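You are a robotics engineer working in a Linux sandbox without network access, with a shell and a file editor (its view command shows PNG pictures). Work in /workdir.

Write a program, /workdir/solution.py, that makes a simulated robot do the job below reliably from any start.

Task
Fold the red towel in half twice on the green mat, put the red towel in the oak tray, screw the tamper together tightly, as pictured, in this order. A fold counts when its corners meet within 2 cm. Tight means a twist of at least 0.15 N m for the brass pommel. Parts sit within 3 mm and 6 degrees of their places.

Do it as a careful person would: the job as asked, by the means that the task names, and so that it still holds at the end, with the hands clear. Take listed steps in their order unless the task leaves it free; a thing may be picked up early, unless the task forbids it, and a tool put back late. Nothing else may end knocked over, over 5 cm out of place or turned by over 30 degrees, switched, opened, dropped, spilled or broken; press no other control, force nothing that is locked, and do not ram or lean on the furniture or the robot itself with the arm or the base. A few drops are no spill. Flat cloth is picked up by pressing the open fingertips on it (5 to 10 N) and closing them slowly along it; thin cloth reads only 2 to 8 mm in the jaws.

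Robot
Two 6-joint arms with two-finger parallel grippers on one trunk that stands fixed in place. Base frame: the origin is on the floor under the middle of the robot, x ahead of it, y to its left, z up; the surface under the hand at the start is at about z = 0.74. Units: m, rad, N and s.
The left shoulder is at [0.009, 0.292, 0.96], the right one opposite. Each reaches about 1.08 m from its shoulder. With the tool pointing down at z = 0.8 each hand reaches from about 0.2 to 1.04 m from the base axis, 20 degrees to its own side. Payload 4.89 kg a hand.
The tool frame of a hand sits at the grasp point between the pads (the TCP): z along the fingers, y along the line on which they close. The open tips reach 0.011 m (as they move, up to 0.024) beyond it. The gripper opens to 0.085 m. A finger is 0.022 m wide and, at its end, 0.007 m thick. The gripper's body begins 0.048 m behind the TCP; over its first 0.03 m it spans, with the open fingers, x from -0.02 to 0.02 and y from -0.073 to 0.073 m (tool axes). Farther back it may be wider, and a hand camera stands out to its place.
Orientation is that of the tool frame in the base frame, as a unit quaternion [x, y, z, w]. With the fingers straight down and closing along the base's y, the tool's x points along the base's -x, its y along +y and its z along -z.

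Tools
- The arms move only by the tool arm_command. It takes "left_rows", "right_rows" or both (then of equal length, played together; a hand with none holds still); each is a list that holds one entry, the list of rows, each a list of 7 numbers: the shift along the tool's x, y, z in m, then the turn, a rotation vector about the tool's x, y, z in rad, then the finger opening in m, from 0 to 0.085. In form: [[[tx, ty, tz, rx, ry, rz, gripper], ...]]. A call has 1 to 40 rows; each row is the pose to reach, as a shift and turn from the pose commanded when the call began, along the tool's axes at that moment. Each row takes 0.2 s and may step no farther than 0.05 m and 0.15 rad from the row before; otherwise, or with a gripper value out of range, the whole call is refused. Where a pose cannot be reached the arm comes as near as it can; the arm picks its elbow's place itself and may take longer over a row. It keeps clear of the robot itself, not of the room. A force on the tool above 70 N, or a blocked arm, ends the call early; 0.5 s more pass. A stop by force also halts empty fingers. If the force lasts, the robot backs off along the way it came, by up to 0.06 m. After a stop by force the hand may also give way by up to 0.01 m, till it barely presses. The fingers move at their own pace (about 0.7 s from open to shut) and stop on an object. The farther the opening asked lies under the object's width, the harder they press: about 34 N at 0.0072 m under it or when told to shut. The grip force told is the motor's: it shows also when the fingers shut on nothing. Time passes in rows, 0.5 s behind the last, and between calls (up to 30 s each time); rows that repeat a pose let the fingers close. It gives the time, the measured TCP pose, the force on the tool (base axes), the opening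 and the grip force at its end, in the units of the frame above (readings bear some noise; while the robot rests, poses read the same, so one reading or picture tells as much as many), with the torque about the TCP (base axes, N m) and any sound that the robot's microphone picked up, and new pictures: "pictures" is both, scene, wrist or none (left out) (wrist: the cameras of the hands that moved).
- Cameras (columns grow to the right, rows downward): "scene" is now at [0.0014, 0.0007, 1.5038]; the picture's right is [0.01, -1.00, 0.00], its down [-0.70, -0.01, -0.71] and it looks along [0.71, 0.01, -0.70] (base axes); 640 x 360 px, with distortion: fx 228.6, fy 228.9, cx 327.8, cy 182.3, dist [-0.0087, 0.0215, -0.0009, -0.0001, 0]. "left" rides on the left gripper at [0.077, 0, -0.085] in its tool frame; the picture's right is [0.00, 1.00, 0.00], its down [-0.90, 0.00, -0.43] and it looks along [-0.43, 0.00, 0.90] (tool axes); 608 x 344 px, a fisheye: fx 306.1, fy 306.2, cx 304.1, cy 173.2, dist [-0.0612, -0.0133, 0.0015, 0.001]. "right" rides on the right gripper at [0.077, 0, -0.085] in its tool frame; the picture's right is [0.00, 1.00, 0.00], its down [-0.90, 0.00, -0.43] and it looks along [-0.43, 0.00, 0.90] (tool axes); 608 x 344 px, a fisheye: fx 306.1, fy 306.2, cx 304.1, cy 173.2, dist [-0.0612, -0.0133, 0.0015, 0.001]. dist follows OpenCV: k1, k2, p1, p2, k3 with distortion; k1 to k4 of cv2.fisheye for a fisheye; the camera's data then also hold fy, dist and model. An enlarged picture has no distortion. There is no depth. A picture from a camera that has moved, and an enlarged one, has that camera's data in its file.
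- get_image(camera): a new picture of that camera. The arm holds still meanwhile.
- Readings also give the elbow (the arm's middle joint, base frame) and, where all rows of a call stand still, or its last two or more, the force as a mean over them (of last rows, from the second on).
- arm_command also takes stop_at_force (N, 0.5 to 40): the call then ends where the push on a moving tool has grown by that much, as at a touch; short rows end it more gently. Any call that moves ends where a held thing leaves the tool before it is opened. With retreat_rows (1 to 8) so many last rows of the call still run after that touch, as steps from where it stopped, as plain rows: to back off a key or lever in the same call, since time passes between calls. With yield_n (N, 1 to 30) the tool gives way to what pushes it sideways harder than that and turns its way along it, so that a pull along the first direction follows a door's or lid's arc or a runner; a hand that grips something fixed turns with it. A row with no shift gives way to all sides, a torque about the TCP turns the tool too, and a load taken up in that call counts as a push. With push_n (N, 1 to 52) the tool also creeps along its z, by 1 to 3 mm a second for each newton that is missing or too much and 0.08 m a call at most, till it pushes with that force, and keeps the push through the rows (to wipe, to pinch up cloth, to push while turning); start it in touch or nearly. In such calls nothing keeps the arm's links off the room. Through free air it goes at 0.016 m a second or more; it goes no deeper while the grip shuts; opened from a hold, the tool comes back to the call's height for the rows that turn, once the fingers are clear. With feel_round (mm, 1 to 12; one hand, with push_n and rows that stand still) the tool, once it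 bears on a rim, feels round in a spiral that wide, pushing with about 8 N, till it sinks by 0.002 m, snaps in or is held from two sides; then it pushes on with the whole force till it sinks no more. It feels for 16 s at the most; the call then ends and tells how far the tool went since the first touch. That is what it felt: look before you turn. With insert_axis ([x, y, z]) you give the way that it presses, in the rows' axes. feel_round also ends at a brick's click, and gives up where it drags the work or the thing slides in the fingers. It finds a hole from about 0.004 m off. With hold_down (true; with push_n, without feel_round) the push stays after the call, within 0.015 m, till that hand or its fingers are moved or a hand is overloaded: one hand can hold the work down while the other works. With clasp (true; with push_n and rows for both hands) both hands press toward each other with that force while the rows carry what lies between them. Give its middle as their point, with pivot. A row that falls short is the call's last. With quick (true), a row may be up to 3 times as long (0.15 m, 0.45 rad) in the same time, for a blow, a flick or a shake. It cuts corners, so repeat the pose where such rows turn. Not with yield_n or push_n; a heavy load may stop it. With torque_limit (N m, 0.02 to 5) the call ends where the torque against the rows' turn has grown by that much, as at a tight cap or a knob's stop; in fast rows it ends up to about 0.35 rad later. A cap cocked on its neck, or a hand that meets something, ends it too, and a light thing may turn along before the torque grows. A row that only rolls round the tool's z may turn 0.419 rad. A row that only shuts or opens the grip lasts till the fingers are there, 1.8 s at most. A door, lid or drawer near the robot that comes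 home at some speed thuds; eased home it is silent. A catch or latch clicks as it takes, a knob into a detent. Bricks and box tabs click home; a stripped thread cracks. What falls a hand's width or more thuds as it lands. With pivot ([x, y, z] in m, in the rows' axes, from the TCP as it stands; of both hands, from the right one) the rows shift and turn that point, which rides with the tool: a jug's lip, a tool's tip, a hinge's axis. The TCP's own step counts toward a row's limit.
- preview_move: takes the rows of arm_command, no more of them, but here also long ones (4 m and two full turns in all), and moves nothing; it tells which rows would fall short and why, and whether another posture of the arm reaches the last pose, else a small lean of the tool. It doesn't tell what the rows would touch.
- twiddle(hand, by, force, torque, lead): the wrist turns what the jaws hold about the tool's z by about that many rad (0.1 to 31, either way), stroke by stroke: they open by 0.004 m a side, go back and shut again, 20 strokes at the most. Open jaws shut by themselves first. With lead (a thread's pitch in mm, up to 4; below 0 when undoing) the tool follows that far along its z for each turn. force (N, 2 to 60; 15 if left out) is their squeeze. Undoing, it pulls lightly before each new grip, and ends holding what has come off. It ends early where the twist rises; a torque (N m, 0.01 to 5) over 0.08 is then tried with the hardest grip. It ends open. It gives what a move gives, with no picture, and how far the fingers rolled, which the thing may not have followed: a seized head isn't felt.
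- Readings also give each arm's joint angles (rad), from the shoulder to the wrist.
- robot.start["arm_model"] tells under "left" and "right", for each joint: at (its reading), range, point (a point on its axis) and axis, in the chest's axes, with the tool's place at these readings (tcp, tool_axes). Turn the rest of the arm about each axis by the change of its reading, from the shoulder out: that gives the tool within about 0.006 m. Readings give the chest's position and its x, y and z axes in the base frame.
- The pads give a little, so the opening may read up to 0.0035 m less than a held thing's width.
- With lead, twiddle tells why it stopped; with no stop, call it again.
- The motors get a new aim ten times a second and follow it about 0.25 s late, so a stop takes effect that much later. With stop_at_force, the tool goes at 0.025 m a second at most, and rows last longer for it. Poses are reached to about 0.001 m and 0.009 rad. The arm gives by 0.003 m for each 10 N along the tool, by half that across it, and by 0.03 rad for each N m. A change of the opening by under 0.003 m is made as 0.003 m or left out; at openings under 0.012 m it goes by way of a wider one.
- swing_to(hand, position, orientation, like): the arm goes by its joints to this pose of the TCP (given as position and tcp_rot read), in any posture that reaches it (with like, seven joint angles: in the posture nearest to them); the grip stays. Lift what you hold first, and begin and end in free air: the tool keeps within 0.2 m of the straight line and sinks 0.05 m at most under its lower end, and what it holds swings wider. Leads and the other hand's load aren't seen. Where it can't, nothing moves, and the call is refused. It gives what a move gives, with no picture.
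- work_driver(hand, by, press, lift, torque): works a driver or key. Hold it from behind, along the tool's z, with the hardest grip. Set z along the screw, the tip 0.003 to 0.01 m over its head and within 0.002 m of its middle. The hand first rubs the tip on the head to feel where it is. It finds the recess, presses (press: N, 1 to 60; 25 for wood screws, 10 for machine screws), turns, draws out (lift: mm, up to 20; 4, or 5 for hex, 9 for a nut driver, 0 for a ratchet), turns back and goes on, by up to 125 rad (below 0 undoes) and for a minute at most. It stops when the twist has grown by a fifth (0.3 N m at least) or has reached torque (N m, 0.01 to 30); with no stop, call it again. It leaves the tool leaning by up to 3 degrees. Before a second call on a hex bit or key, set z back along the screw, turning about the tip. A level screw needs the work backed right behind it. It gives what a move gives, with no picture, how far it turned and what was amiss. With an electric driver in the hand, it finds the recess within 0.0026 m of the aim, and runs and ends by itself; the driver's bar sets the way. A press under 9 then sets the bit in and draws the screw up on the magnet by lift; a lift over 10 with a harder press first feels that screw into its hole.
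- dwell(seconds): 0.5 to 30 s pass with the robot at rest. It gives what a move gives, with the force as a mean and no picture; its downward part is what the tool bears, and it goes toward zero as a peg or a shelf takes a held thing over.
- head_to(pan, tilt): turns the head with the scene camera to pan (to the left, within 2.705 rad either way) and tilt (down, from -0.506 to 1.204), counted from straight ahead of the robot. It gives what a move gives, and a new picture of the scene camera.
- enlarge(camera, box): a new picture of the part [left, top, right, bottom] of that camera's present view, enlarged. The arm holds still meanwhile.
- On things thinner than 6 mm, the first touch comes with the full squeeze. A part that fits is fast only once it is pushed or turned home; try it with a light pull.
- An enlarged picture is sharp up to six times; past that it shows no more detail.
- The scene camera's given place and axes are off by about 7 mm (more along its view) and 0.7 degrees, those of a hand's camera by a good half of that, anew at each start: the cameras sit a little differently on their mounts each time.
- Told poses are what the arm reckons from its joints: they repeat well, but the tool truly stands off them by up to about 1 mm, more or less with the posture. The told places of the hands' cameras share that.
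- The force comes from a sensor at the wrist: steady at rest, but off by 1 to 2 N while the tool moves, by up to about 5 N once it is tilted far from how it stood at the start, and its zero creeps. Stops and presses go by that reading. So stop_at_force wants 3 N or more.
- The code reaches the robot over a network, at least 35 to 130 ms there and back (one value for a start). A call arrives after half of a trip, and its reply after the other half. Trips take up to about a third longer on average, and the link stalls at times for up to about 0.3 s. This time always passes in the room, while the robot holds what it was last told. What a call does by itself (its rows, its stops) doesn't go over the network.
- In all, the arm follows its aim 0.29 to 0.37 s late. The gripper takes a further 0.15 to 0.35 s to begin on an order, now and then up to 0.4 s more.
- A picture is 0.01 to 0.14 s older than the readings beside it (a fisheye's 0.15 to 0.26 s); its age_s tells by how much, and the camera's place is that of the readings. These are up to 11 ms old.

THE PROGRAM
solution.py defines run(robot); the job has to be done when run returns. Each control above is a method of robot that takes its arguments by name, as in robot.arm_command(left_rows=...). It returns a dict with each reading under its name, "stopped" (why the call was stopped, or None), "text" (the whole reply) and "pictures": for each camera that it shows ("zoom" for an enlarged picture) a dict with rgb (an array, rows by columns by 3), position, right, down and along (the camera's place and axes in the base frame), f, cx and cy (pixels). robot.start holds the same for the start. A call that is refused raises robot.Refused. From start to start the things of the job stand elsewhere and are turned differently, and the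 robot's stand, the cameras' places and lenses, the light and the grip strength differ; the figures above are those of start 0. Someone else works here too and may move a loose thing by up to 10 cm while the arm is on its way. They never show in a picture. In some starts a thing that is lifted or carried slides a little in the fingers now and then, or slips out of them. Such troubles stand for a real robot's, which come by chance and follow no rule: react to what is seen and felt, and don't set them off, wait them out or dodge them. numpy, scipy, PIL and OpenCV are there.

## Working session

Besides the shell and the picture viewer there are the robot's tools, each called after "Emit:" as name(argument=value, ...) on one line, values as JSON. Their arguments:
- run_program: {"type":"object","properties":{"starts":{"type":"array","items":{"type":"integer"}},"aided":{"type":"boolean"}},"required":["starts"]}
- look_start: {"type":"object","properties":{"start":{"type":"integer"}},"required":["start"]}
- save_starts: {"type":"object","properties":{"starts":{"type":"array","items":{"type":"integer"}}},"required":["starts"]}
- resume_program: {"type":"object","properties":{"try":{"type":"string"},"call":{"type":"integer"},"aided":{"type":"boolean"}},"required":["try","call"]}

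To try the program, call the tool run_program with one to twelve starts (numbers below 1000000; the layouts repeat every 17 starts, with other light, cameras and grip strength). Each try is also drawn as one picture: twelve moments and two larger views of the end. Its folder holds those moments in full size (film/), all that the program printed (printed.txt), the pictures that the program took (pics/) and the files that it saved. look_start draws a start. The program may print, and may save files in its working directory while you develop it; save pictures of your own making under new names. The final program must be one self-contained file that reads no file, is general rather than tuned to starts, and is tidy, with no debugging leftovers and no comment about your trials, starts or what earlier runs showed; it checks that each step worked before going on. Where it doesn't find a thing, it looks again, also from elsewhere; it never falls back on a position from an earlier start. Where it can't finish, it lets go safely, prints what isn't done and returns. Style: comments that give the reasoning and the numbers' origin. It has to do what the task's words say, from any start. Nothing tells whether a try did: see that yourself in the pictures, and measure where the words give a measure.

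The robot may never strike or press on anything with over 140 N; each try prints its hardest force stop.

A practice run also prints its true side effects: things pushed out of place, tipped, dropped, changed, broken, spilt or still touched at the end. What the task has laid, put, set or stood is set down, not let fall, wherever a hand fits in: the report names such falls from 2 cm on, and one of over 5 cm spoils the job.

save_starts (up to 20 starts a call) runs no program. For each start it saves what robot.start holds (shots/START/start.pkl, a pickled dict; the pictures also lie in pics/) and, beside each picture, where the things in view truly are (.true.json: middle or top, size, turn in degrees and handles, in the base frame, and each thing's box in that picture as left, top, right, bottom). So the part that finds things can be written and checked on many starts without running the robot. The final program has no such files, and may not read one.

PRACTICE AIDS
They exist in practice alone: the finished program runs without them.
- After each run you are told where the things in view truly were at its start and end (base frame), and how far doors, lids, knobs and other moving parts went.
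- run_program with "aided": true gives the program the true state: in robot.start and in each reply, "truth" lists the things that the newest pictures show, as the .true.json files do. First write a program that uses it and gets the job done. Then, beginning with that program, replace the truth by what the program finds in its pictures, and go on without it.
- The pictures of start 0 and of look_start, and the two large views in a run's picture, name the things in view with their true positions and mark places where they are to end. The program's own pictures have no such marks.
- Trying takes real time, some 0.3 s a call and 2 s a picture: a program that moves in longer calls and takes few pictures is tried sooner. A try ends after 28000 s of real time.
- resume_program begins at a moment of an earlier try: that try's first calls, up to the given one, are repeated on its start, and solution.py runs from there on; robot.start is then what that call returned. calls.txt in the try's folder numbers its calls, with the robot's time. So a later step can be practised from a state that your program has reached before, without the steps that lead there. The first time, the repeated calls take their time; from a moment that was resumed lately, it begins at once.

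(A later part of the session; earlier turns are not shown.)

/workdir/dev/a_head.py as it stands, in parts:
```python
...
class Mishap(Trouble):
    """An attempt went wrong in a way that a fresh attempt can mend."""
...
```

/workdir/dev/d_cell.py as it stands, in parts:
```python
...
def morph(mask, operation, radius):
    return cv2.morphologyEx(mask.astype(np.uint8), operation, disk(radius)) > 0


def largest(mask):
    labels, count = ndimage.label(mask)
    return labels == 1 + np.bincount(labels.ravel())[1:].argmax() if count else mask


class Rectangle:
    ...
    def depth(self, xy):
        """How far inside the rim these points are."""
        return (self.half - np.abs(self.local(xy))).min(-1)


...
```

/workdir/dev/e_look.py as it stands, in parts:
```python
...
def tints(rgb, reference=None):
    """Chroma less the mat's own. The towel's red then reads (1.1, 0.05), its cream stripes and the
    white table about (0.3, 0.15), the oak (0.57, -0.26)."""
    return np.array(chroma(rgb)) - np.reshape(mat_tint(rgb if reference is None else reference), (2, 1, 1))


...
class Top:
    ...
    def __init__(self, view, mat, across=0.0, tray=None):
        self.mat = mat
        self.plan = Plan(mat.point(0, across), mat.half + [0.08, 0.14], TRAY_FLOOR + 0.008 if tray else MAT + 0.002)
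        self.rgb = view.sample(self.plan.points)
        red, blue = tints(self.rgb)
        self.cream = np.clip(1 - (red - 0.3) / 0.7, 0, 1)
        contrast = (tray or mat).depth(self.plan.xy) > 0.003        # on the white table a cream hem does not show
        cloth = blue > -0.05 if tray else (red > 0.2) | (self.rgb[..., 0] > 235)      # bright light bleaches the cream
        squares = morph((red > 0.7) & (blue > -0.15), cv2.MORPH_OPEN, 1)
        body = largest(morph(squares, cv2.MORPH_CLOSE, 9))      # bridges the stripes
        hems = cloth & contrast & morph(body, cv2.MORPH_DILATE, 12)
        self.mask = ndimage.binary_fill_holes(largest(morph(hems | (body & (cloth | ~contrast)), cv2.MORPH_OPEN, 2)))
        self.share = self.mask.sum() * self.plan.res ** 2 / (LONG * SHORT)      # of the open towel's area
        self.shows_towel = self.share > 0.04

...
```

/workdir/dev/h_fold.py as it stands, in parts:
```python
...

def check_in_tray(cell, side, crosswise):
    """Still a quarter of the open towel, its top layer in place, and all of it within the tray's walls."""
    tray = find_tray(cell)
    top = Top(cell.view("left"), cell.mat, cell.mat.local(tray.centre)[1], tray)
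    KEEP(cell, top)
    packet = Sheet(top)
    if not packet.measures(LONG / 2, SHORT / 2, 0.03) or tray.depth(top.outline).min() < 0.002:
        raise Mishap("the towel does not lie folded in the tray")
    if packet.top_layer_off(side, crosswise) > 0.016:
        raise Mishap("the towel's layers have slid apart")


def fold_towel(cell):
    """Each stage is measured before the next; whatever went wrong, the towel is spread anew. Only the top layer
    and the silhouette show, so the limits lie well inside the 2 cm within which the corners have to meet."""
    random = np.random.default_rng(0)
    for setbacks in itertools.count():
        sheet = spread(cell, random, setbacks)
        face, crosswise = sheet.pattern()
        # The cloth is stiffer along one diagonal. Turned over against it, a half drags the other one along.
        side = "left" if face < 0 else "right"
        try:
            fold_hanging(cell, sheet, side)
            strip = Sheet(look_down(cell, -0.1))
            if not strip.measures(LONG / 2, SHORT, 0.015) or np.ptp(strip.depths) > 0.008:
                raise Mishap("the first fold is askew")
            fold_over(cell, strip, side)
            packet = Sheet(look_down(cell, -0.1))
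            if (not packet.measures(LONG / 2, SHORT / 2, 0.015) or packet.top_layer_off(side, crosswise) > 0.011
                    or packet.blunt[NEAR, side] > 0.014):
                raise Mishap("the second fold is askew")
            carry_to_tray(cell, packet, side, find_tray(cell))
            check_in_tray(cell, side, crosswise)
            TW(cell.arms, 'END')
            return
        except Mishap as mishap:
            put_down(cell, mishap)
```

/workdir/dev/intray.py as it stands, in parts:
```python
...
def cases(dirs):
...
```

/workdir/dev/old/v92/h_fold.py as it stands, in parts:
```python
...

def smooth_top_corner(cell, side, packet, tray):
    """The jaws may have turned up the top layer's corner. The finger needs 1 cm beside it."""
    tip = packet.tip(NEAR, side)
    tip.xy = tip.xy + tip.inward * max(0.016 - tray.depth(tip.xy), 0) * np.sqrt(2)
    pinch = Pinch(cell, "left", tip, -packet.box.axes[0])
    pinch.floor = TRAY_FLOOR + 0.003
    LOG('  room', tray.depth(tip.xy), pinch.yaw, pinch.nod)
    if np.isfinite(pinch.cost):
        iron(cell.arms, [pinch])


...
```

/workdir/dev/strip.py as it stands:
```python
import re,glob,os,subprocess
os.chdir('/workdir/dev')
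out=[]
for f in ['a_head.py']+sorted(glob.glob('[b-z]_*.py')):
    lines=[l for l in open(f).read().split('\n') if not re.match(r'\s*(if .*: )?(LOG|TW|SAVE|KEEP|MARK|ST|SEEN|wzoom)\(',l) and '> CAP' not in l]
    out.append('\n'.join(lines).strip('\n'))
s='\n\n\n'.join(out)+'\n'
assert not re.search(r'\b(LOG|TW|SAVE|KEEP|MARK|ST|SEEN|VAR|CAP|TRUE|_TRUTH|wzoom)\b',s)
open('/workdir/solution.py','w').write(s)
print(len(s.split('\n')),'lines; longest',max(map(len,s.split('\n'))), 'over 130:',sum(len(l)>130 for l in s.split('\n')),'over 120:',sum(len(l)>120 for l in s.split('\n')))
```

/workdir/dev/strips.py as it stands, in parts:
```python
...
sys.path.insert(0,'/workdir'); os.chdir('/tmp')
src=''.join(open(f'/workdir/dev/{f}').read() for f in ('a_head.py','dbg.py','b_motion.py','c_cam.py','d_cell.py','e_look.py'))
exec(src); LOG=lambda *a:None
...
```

View /workdir/dev/m.png

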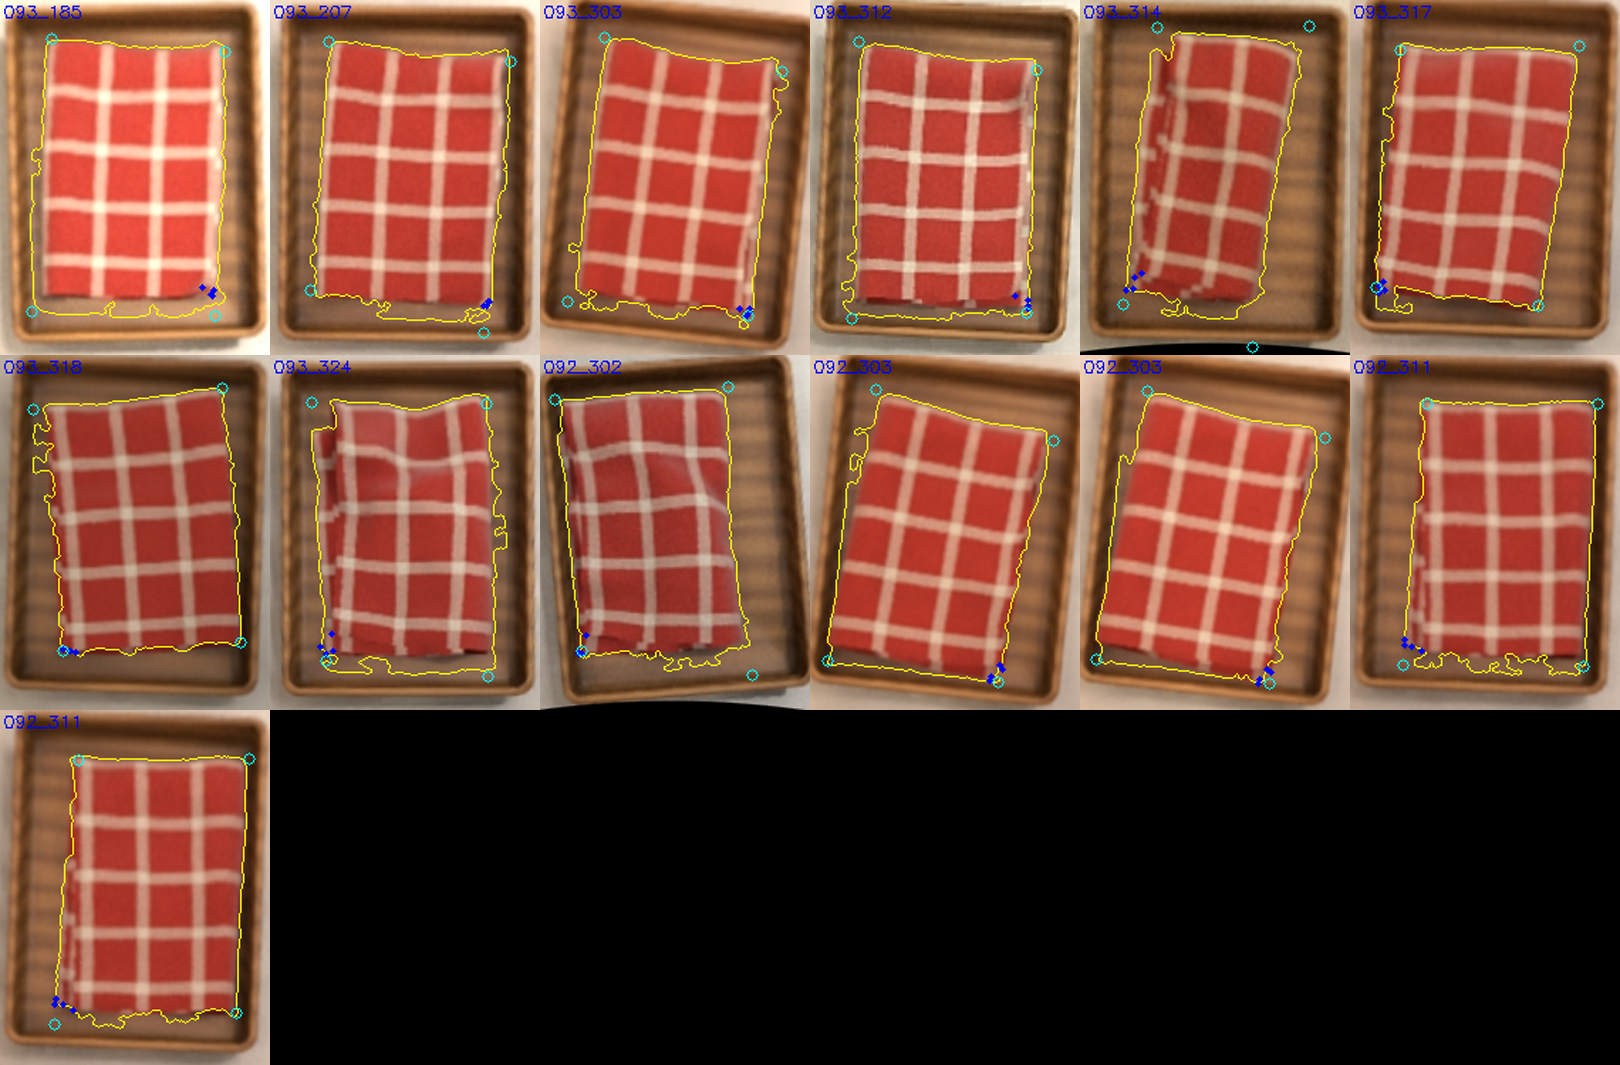

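```bash
cd /workdir/dev; cat > t1.py <<'E'
exec(open('/workdir/dev/intray.py').read().split("if __name__")[0])
for name,top,tray,face,cw in cases(sys.argv[1:]):
    red,blue=tints(top.rgb); d=tray.depth(top.plan.xy)
    sq=morph((red>0.85)&(blue>-0.15),cv2.MORPH_OPEN,1); body=largest(morph(sq,cv2.MORPH_CLOSE,9))
    floor=(d>0.008)&~morph(body,cv2.MORPH_DILATE,9); inner=morph(body,cv2.MORPH_ERODE,3)
    cream=inner&~morph(sq,cv2.MORPH_DILATE,2); sqs=morph(sq,cv2.MORPH_ERODE,2)
    P=lambda a:np.round(np.percentile(a,[2,50,98]),2)
    g=top.rgb[...,1]/np.median(top.rgb[...,0][sqs])
    print(name,'floor r',P(red[floor]),'b',P(blue[floor]),'g',P(g[floor]),'cream r',P(red[cream]),'g',P(g[cream]),'sq',P(red[sqs]))
E
python3 t1.py ../runs/093_* ../runs/092_start{302,303,311} ../runs/087_*
```

```text
093_185 floor r [0.43 0.5  0.65] b [-0.36 -0.08  0.04] g [0.23 0.52 0.72] cream r [0.19 0.43 0.55] g [0.75 0.85 1.08] sq [1.1  1.25 1.29]
093_207 floor r [0.48 0.52 0.69] b [-0.42 -0.09  0.  ] g [0.19 0.46 0.64] cream r [0.32 0.5  0.57] g [0.76 0.85 1.13] sq [1.16 1.3  1.34]
093_303 floor r [0.48 0.53 0.67] b [-0.41 -0.1   0.06] g [0.25 0.46 0.67] cream r [0.32 0.5  0.57] g [0.75 0.81 1.08] sq [1.15 1.31 1.34]
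093_312 floor r [0.47 0.54 0.67] b [-0.41 -0.11  0.01] g [0.26 0.49 0.68] cream r [0.32 0.5  0.55] g [0.83 0.9  1.2 ] sq [1.16 1.29 1.34]
093_314 floor r [0.49 0.53 0.66] b [-0.41 -0.11 -0.03] g [0.27 0.57 0.71] cream r [0.33 0.5  0.58] g [0.73 0.85 1.12] sq [1.1  1.3  1.37]
093_317 floor r [0.51 0.57 0.7 ] b [-0.43 -0.15 -0.03] g [0.28 0.48 0.67] cream r [0.33 0.52 0.59] g [0.75 0.84 1.11] sq [1.06 1.29 1.35]
093_318 floor r [0.5  0.55 0.69] b [-0.46 -0.11 -0.03] g [0.25 0.48 0.61] cream r [0.34 0.52 0.58] g [0.78 0.87 1.15] sq [1.19 1.34 1.37]
093_324 floor r [0.48 0.53 0.7 ] b [-0.43 -0.09 -0.01] g [0.23 0.51 0.67] cream r [0.33 0.5  0.59] g [0.74 0.89 1.19] sq [1.02 1.31 1.39]
092_302 floor r [0.49 0.54 0.69] b [-0.41 -0.11 -0.02] g [0.24 0.62 0.8 ] cream r [0.34 0.51 0.58] g [0.77 0.9  1.23] sq [1.03 1.32 1.39]
092_303 floor r [0.49 0.54 0.67] b [-0.43 -0.13 -0.03] g [0.26 0.48 0.66] cream r [0.32 0.5  0.57] g [0.74 0.82 1.08] sq [1.15 1.31 1.35]
092_303 floor r [0.49 0.54 0.67] b [-0.42 -0.13 -0.03] g [0.25 0.49 0.66] cream r [0.32 0.5  0.57] g [0.75 0.82 1.08] sq [1.15 1.31 1.34]
092_311 floor r [0.49 0.55 0.66] b [-0.38 -0.12 -0.03] g [0.28 0.51 0.62] cream r [0.34 0.51 0.59] g [0.75 0.82 1.09] sq [1.12 1.31 1.36]
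092_311 floor r [0.5  0.55 0.66] b [-0.38 -0.12 -0.03] g [0.25 0.51 0.63] cream r [0.34 0.51 0.59] g [0.72 0.83 1.09] sq [1.1  1.31 1.36]
087_207 floor r [0.48 0.54 0.69] b [-0.43 -0.12  0.03] g [0.16 0.53 0.68] cream r [0.33 0.5  0.56] g [0.75 0.85 1.12] sq [1.19 1.3  1.35]
087_207 floor r [0.47 0.54 0.69] b [-0.45 -0.11  0.03] g [0.15 0.54 0.68] cream r [0.32 0.5  0.56] g [0.75 0.85 1.13] sq [1.21 1.31 1.35]
087_209 floor r [0.5  0.56 0.7 ] b [-0.47 -0.15 -0.02] g [0.18 0.54 0.66] cream r [0.34 0.52 0.57] g [0.8  0.85 1.15] sq [1.21 1.33 1.38]
087_209 floor r [0.5  0.56 0.69] b [-0.48 -0.15 -0.02] g [0.2  0.54 0.67] cream r [0.34 0.52 0.58] g [0.79 0.86 1.15] sq [1.22 1.33 1.39]
087_211 floor r [0.48 0.55 0.71] b [-0.49 -0.11 -0.02] g [0.19 0.43 0.63] cream r [0.34 0.53 0.58] g [0.69 0.84 1.14] sq [1.15 1.35 1.42]
087_211 floor r [0.48 0.54 0.67] b [-0.38 -0.1  -0.02] g [0.17 0.46 0.62] cream r [0.34 0.53 0.59] g [0.71 0.84 1.14] sq [1.14 1.34 1.41]
087_211 floor r [0.49 0.55 0.72] b [-0.53 -0.11 -0.01] g [0.17 0.46 0.62] cream r [0.34 0.53 0.58] g [0.73 0.84 1.13] sq [1.18 1.35 1.42]
087_212 floor r [0.49 0.55 0.68] b [-0.42 -0.11 -0.03] g [0.18 0.51 0.61] cream r [0.34 0.51 0.58] g [0.72 0.84 1.1 ] sq [1.15 1.32 1.37]
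087_212 floor r [0.5  0.55 0.68] b [-0.45 -0.11 -0.03] g [0.22 0.52 0.63] cream r [0.34 0.51 0.58] g [0.76 0.84 1.11] sq [1.16 1.33 1.37]
087_213 floor r [0.49 0.56 0.69] b [-0.46 -0.16 -0.01] g [0.22 0.45 0.64] cream r [0.33 0.51 0.6 ] g [0.73 0.82 1.09] sq [1.1  1.29 1.35]
087_213 floor r [0.48 0.56 0.69] b [-0.45 -0.16 -0.01] g [0.21 0.46 0.63] cream r [0.33 0.51 0.59] g [0.73 0.82 1.1 ] sq [1.1  1.28 1.34]
087_214 floor r [0.46 0.55 0.71] b [-0.48 -0.12  0.  ] g [0.15 0.52 0.66] cream r [0.33 0.51 0.56] g [0.74 0.85 1.14] sq [1.04 1.32 1.38]
087_214 floor r [0.48 0.55 0.72] b [-0.5  -0.12  0.01] g [0.15 0.52 0.66] cream r [0.34 0.51 0.57] g [0.74 0.86 1.14] sq [1.05 1.33 1.4 ]
087_216 floor r [0.48 0.54 0.7 ] b [-0.53 -0.12 -0.02] g [0.2  0.43 0.58] cream r [0.33 0.5  0.55] g [0.77 0.85 1.13] sq [1.18 1.32 1.36]
087_216 floor r [0.48 0.54 0.69] b [-0.49 -0.11 -0.02] g [0.22 0.44 0.58] cream r [0.32 0.49 0.55] g [0.77 0.85 1.13] sq [1.18 1.3  1.34]
087_221 floor r [0.5  0.55 0.69] b [-0.46 -0.12 -0.04] g [0.26 0.5  0.69] cream r [0.34 0.53 0.6 ] g [0.76 0.89 1.22] sq [1.08 1.32 1.38]
087_221 floor r [0.5  0.55 0.68] b [-0.45 -0.12 -0.04] g [0.24 0.51 0.67] cream r [0.34 0.53 0.59] g [0.79 0.9  1.22] sq [1.06 1.32 1.38]
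087_223 floor r [0.49 0.55 0.73] b [-0.54 -0.14 -0.03] g [0.21 0.47 0.65] cream r [0.34 0.52 0.57] g [0.78 0.86 1.16] sq [1.18 1.35 1.41]
087_223 floor r [0.5  0.56 0.72] b [-0.54 -0.14 -0.03] g [0.21 0.46 0.63] cream r [0.34 0.52 0.57] g [0.77 0.85 1.15] sq [1.2  1.36 1.42]
```

```bash
cd /workdir/dev; python3 - <<'E'
f='e_look.py'; s=open(f).read()
a='''        cloth = blue > -0.05 if tray else (red > 0.2) | (self.rgb[..., 0] > 235)      # bright light bleaches the cream
        squares = morph((red > 0.7) & (blue > -0.15), cv2.MORPH_OPEN, 1)
'''
b='''        squares = morph((red > 0.7) & (blue > -0.15), cv2.MORPH_OPEN, 1)
        cloth = (red > 0.2) | (self.rgb[..., 0] > 235)      # bright light bleaches the cream
        if tray and squares.any():      # shaded oak has the cream's tint, but only half its brightness
            cloth = (blue > -0.07) & (red + self.rgb[..., 1] / np.median(self.rgb[squares, 0]) > 1.17)
'''
assert a in s; open(f,'w').write(s.replace(a,b))
E
python3 intray.py ../runs/093_* ../runs/092_start{302,303,311,209,212} ; python3 intray.py ../runs/087_* ../runs/086_*| awk 'NR%2' ; python3 intray.py ../runs/093_* ../runs/092_start{302,303,311} >/dev/null
```

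```text
093_185 1.0 [180 171] [117 120] off 5 in 14 true 16
093_207 1.0 [177 171] [117 121] off 8 in 18 true 6
093_303 1.0 [178 171] [118 119] off 2 in 20 true 11
093_312 1.0 [179 172] [118 120] off 2 in 22 true 22
093_314 -1.0 [194 216] [ 83 103] off 17 in 14 true 19
093_317 -1.0 [167 183] [113 127] off 9 in 11 true 8
093_318 -1.0 [171 179] [125 125] off 3 in 10 true 13
093_324 -1.0 [177 172] [112 121] off 11 in 17 true 15
092_302 -1.0 [181 181] [114 117] off 8 in 10 true 16
092_303 1.0 [177 176] [121 118] off 3 in 11 true 15
092_303 1.0 [174 181] [124 119] off 4 in 9 true 13
092_311 -1.0 [176 176] [121 120] off 9 in 11 true 15
092_311 -1.0 [178 176] [122 119] off 9 in 11 true 16
092_209 -1.0 [172 178] [115 120] off 4 in 21 true 11
092_209 -1.0 [177 174] [115 120] off 3 in 20 true 11
092_212 -1.0 [176 174] [112 116] off 6 in 22 true 14
092_212 -1.0 [178 174] [116 119] off 3 in 21 true 10
087_207 1.0 [171 177] [116 122] off 11 in 16 true 28
087_209 1.0 [173 171] [117 123] off 13 in 11 true 13
087_211 -1.0 [194 169] [124 123] off 18 in 13 true 22
087_211 1.0 [188 173] [127 116] off 15 in 12 true 28
087_212 -1.0 [167 176] [114 123] off 6 in 11 true 10
087_213 -1.0 [174 175] [120 124] off 6 in 18 true 17
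087_214 1.0 [181 166] [120 123] off 19 in 14 true 21
087_216 -1.0 [180 175] [115 123] off 5 in 19 true 11
087_221 -1.0 [186 189] [108 105] off 5 in 9 true 11
087_223 -1.0 [175 171] [116 121] off 4 in 21 true 12
086_198 0 [174 176] [114 118] off 18 in 13 true 33
086_199 0 [177 175] [120 120] off 15 in 18 true 19
086_200 0 [178 180] [128 125] off 20 in 13 true 25
086_201 0 [176 175] [119 122] off 16 in 19 true 19
086_202 0 [180 178] [ 96 124] off 7 in 18 true 17
086_203 0 [176 172] [120 121] off 13 in 14 true 21
086_204 0 [180 172] [125 121] off 12 in 10 true 18
086_210 0 [199 189] [ 89 107] off 8 in 20 true 18
```

View /workdir/dev/m.png

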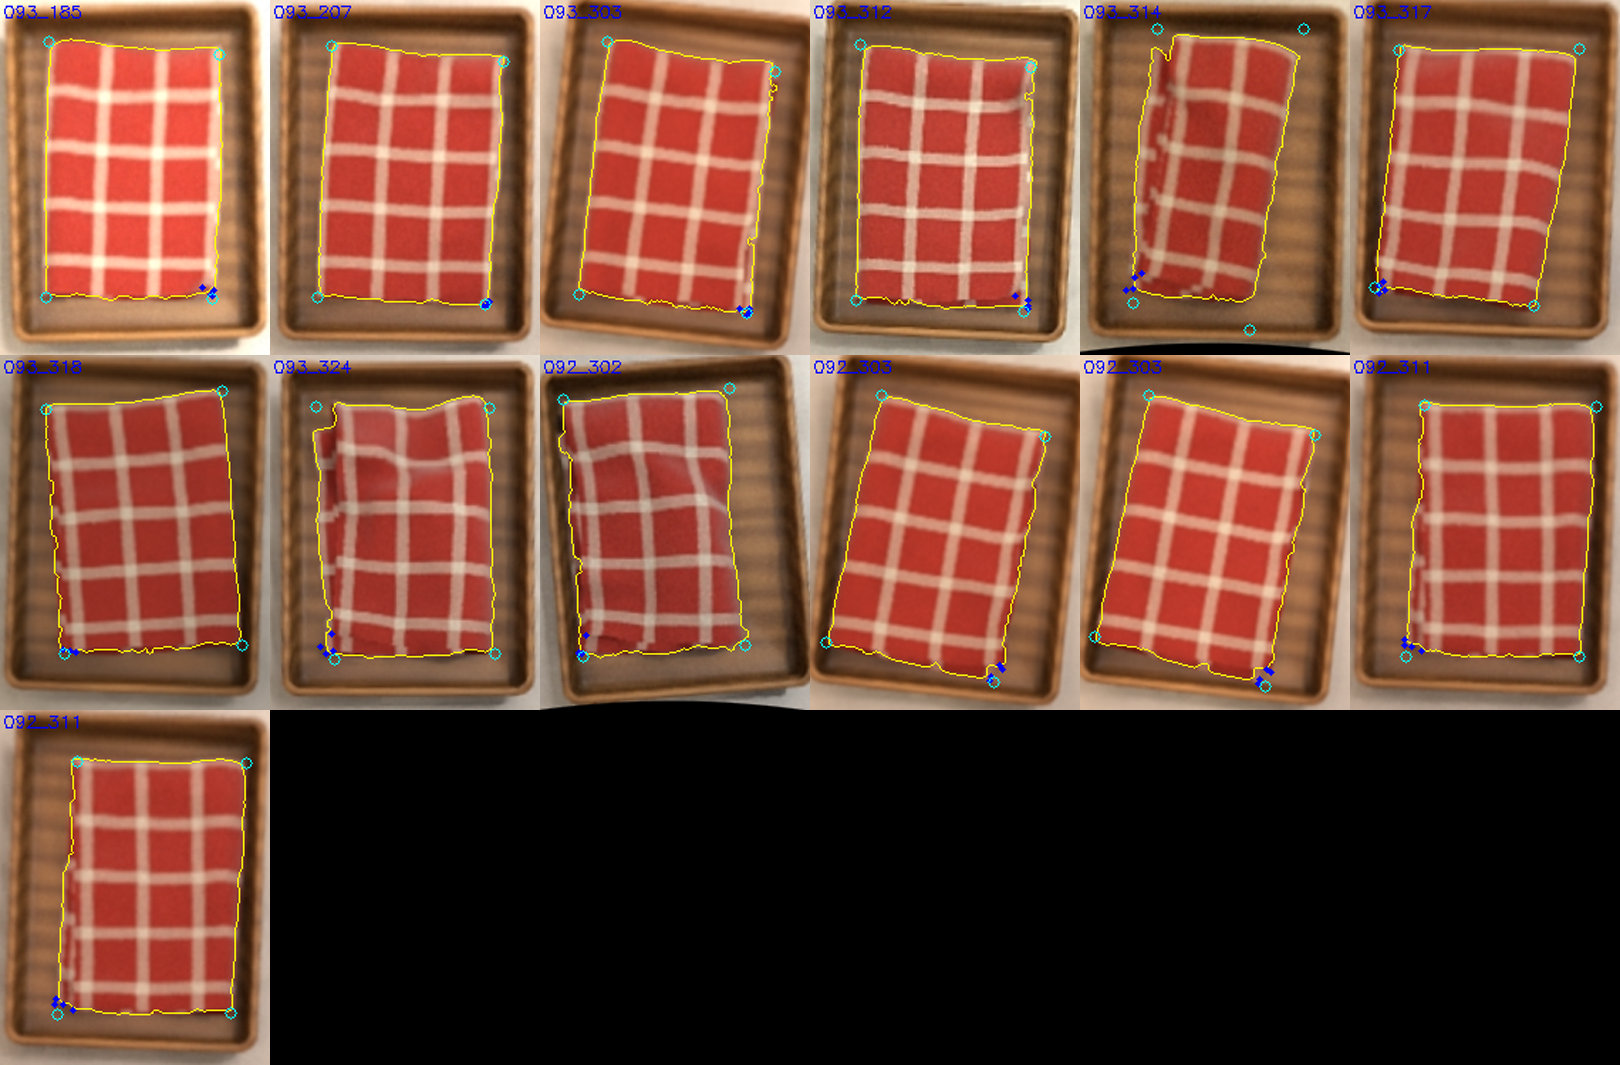

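```bash
cd /workdir/dev; python3 - <<'E'
def sub(f,a,b):
    s=open(f).read(); assert s.count(a)==1,(f,a,s.count(a)); open(f,'w').write(s.replace(a,b))
h='h_fold.py'
old=open('old/v92/h_fold.py').read(); part=old[old.index('def smooth_top_corner'):old.index('def fold_towel')]
sub(h,'def fold_towel',part+'def fold_towel')
sub(h,'SHORT / 2, 0.03)','SHORT / 2, 0.025)')
sub(h,'''        raise Mishap("the towel's layers have slid apart")
''','''        raise Mishap("the towel's layers have slid apart")
    return packet, tray
''')
sub(h,'''            check_in_tray(cell, side, crosswise)
''','''            smooth_top_corner(cell, side, *check_in_tray(cell, side, crosswise))
            check_in_tray(cell, side, crosswise)
''')
E
python3 strip.py; python3 -m py_compile ../solution.py; python3 -m pyflakes ../solution.py 2>&1 | head; mkdir -p old/v94; cp a_head.py [b-z]_*.py old/v94/; cp ../solution.py old/final2.py; sed -n '/^def check_in_tray/,/^# -----/p' ../solution.py | head -60
```

```text
1868 lines; longest 127 over 130: 0 over 120: 27
python3.13: No module named pyflakes
def check_in_tray(cell, side, crosswise):
    """Still a quarter of the open towel, its top layer in place, and all of it within the tray's walls."""
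    tray = find_tray(cell)
    top = Top(cell.view("left"), cell.mat, cell.mat.local(tray.centre)[1], tray)
    packet = Sheet(top)
    if not packet.measures(LONG / 2, SHORT / 2, 0.025) or tray.depth(top.outline).min() < 0.002:
        raise Mishap("the towel does not lie folded in the tray")
    if packet.top_layer_off(side, crosswise) > 0.016:
        raise Mishap("the towel's layers have slid apart")
    return packet, tray


def smooth_top_corner(cell, side, packet, tray):
    """The jaws may have turned up the top layer's corner. The finger needs 1 cm beside it."""
    tip = packet.tip(NEAR, side)
    tip.xy = tip.xy + tip.inward * max(0.016 - tray.depth(tip.xy), 0) * np.sqrt(2)
    pinch = Pinch(cell, "left", tip, -packet.box.axes[0])
    pinch.floor = TRAY_FLOOR + 0.003
    if np.isfinite(pinch.cost):
        iron(cell.arms, [pinch])


def fold_towel(cell):
    """Each stage is measured before the next; whatever went wrong, the towel is spread anew. Only the top layer
    and the silhouette show, so the limits lie well inside the 2 cm within which the corners have to meet."""
    random = np.random.default_rng(0)
    for setbacks in itertools.count():
        sheet = spread(cell, random, setbacks)
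        face, crosswise = sheet.pattern()
        # The cloth is stiffer along one diagonal. Turned over against it, a half drags the other one along.
        side = "left" if face < 0 else "right"
        try:
            fold_hanging(cell, sheet, side)
            strip = Sheet(look_down(cell, -0.1))
            if not strip.measures(LONG / 2, SHORT, 0.015) or np.ptp(strip.depths) > 0.008:
                raise Mishap("the first fold is askew")
            fold_over(cell, strip, side)
            packet = Sheet(look_down(cell, -0.1))
            if (not packet.measures(LONG / 2, SHORT / 2, 0.015) or packet.top_layer_off(side, crosswise) > 0.011
                    or packet.blunt[NEAR, side] > 0.014):
                raise Mishap("the second fold is askew")
            carry_to_tray(cell, packet, side, find_tray(cell))
            smooth_top_corner(cell, side, *check_in_tray(cell, side, crosswise))
            check_in_tray(cell, side, crosswise)
            return
        except Mishap as mishap:
            put_down(cell, mishap)


# ---------------------------------------------------------------------------- seeing the tamper's parts
```

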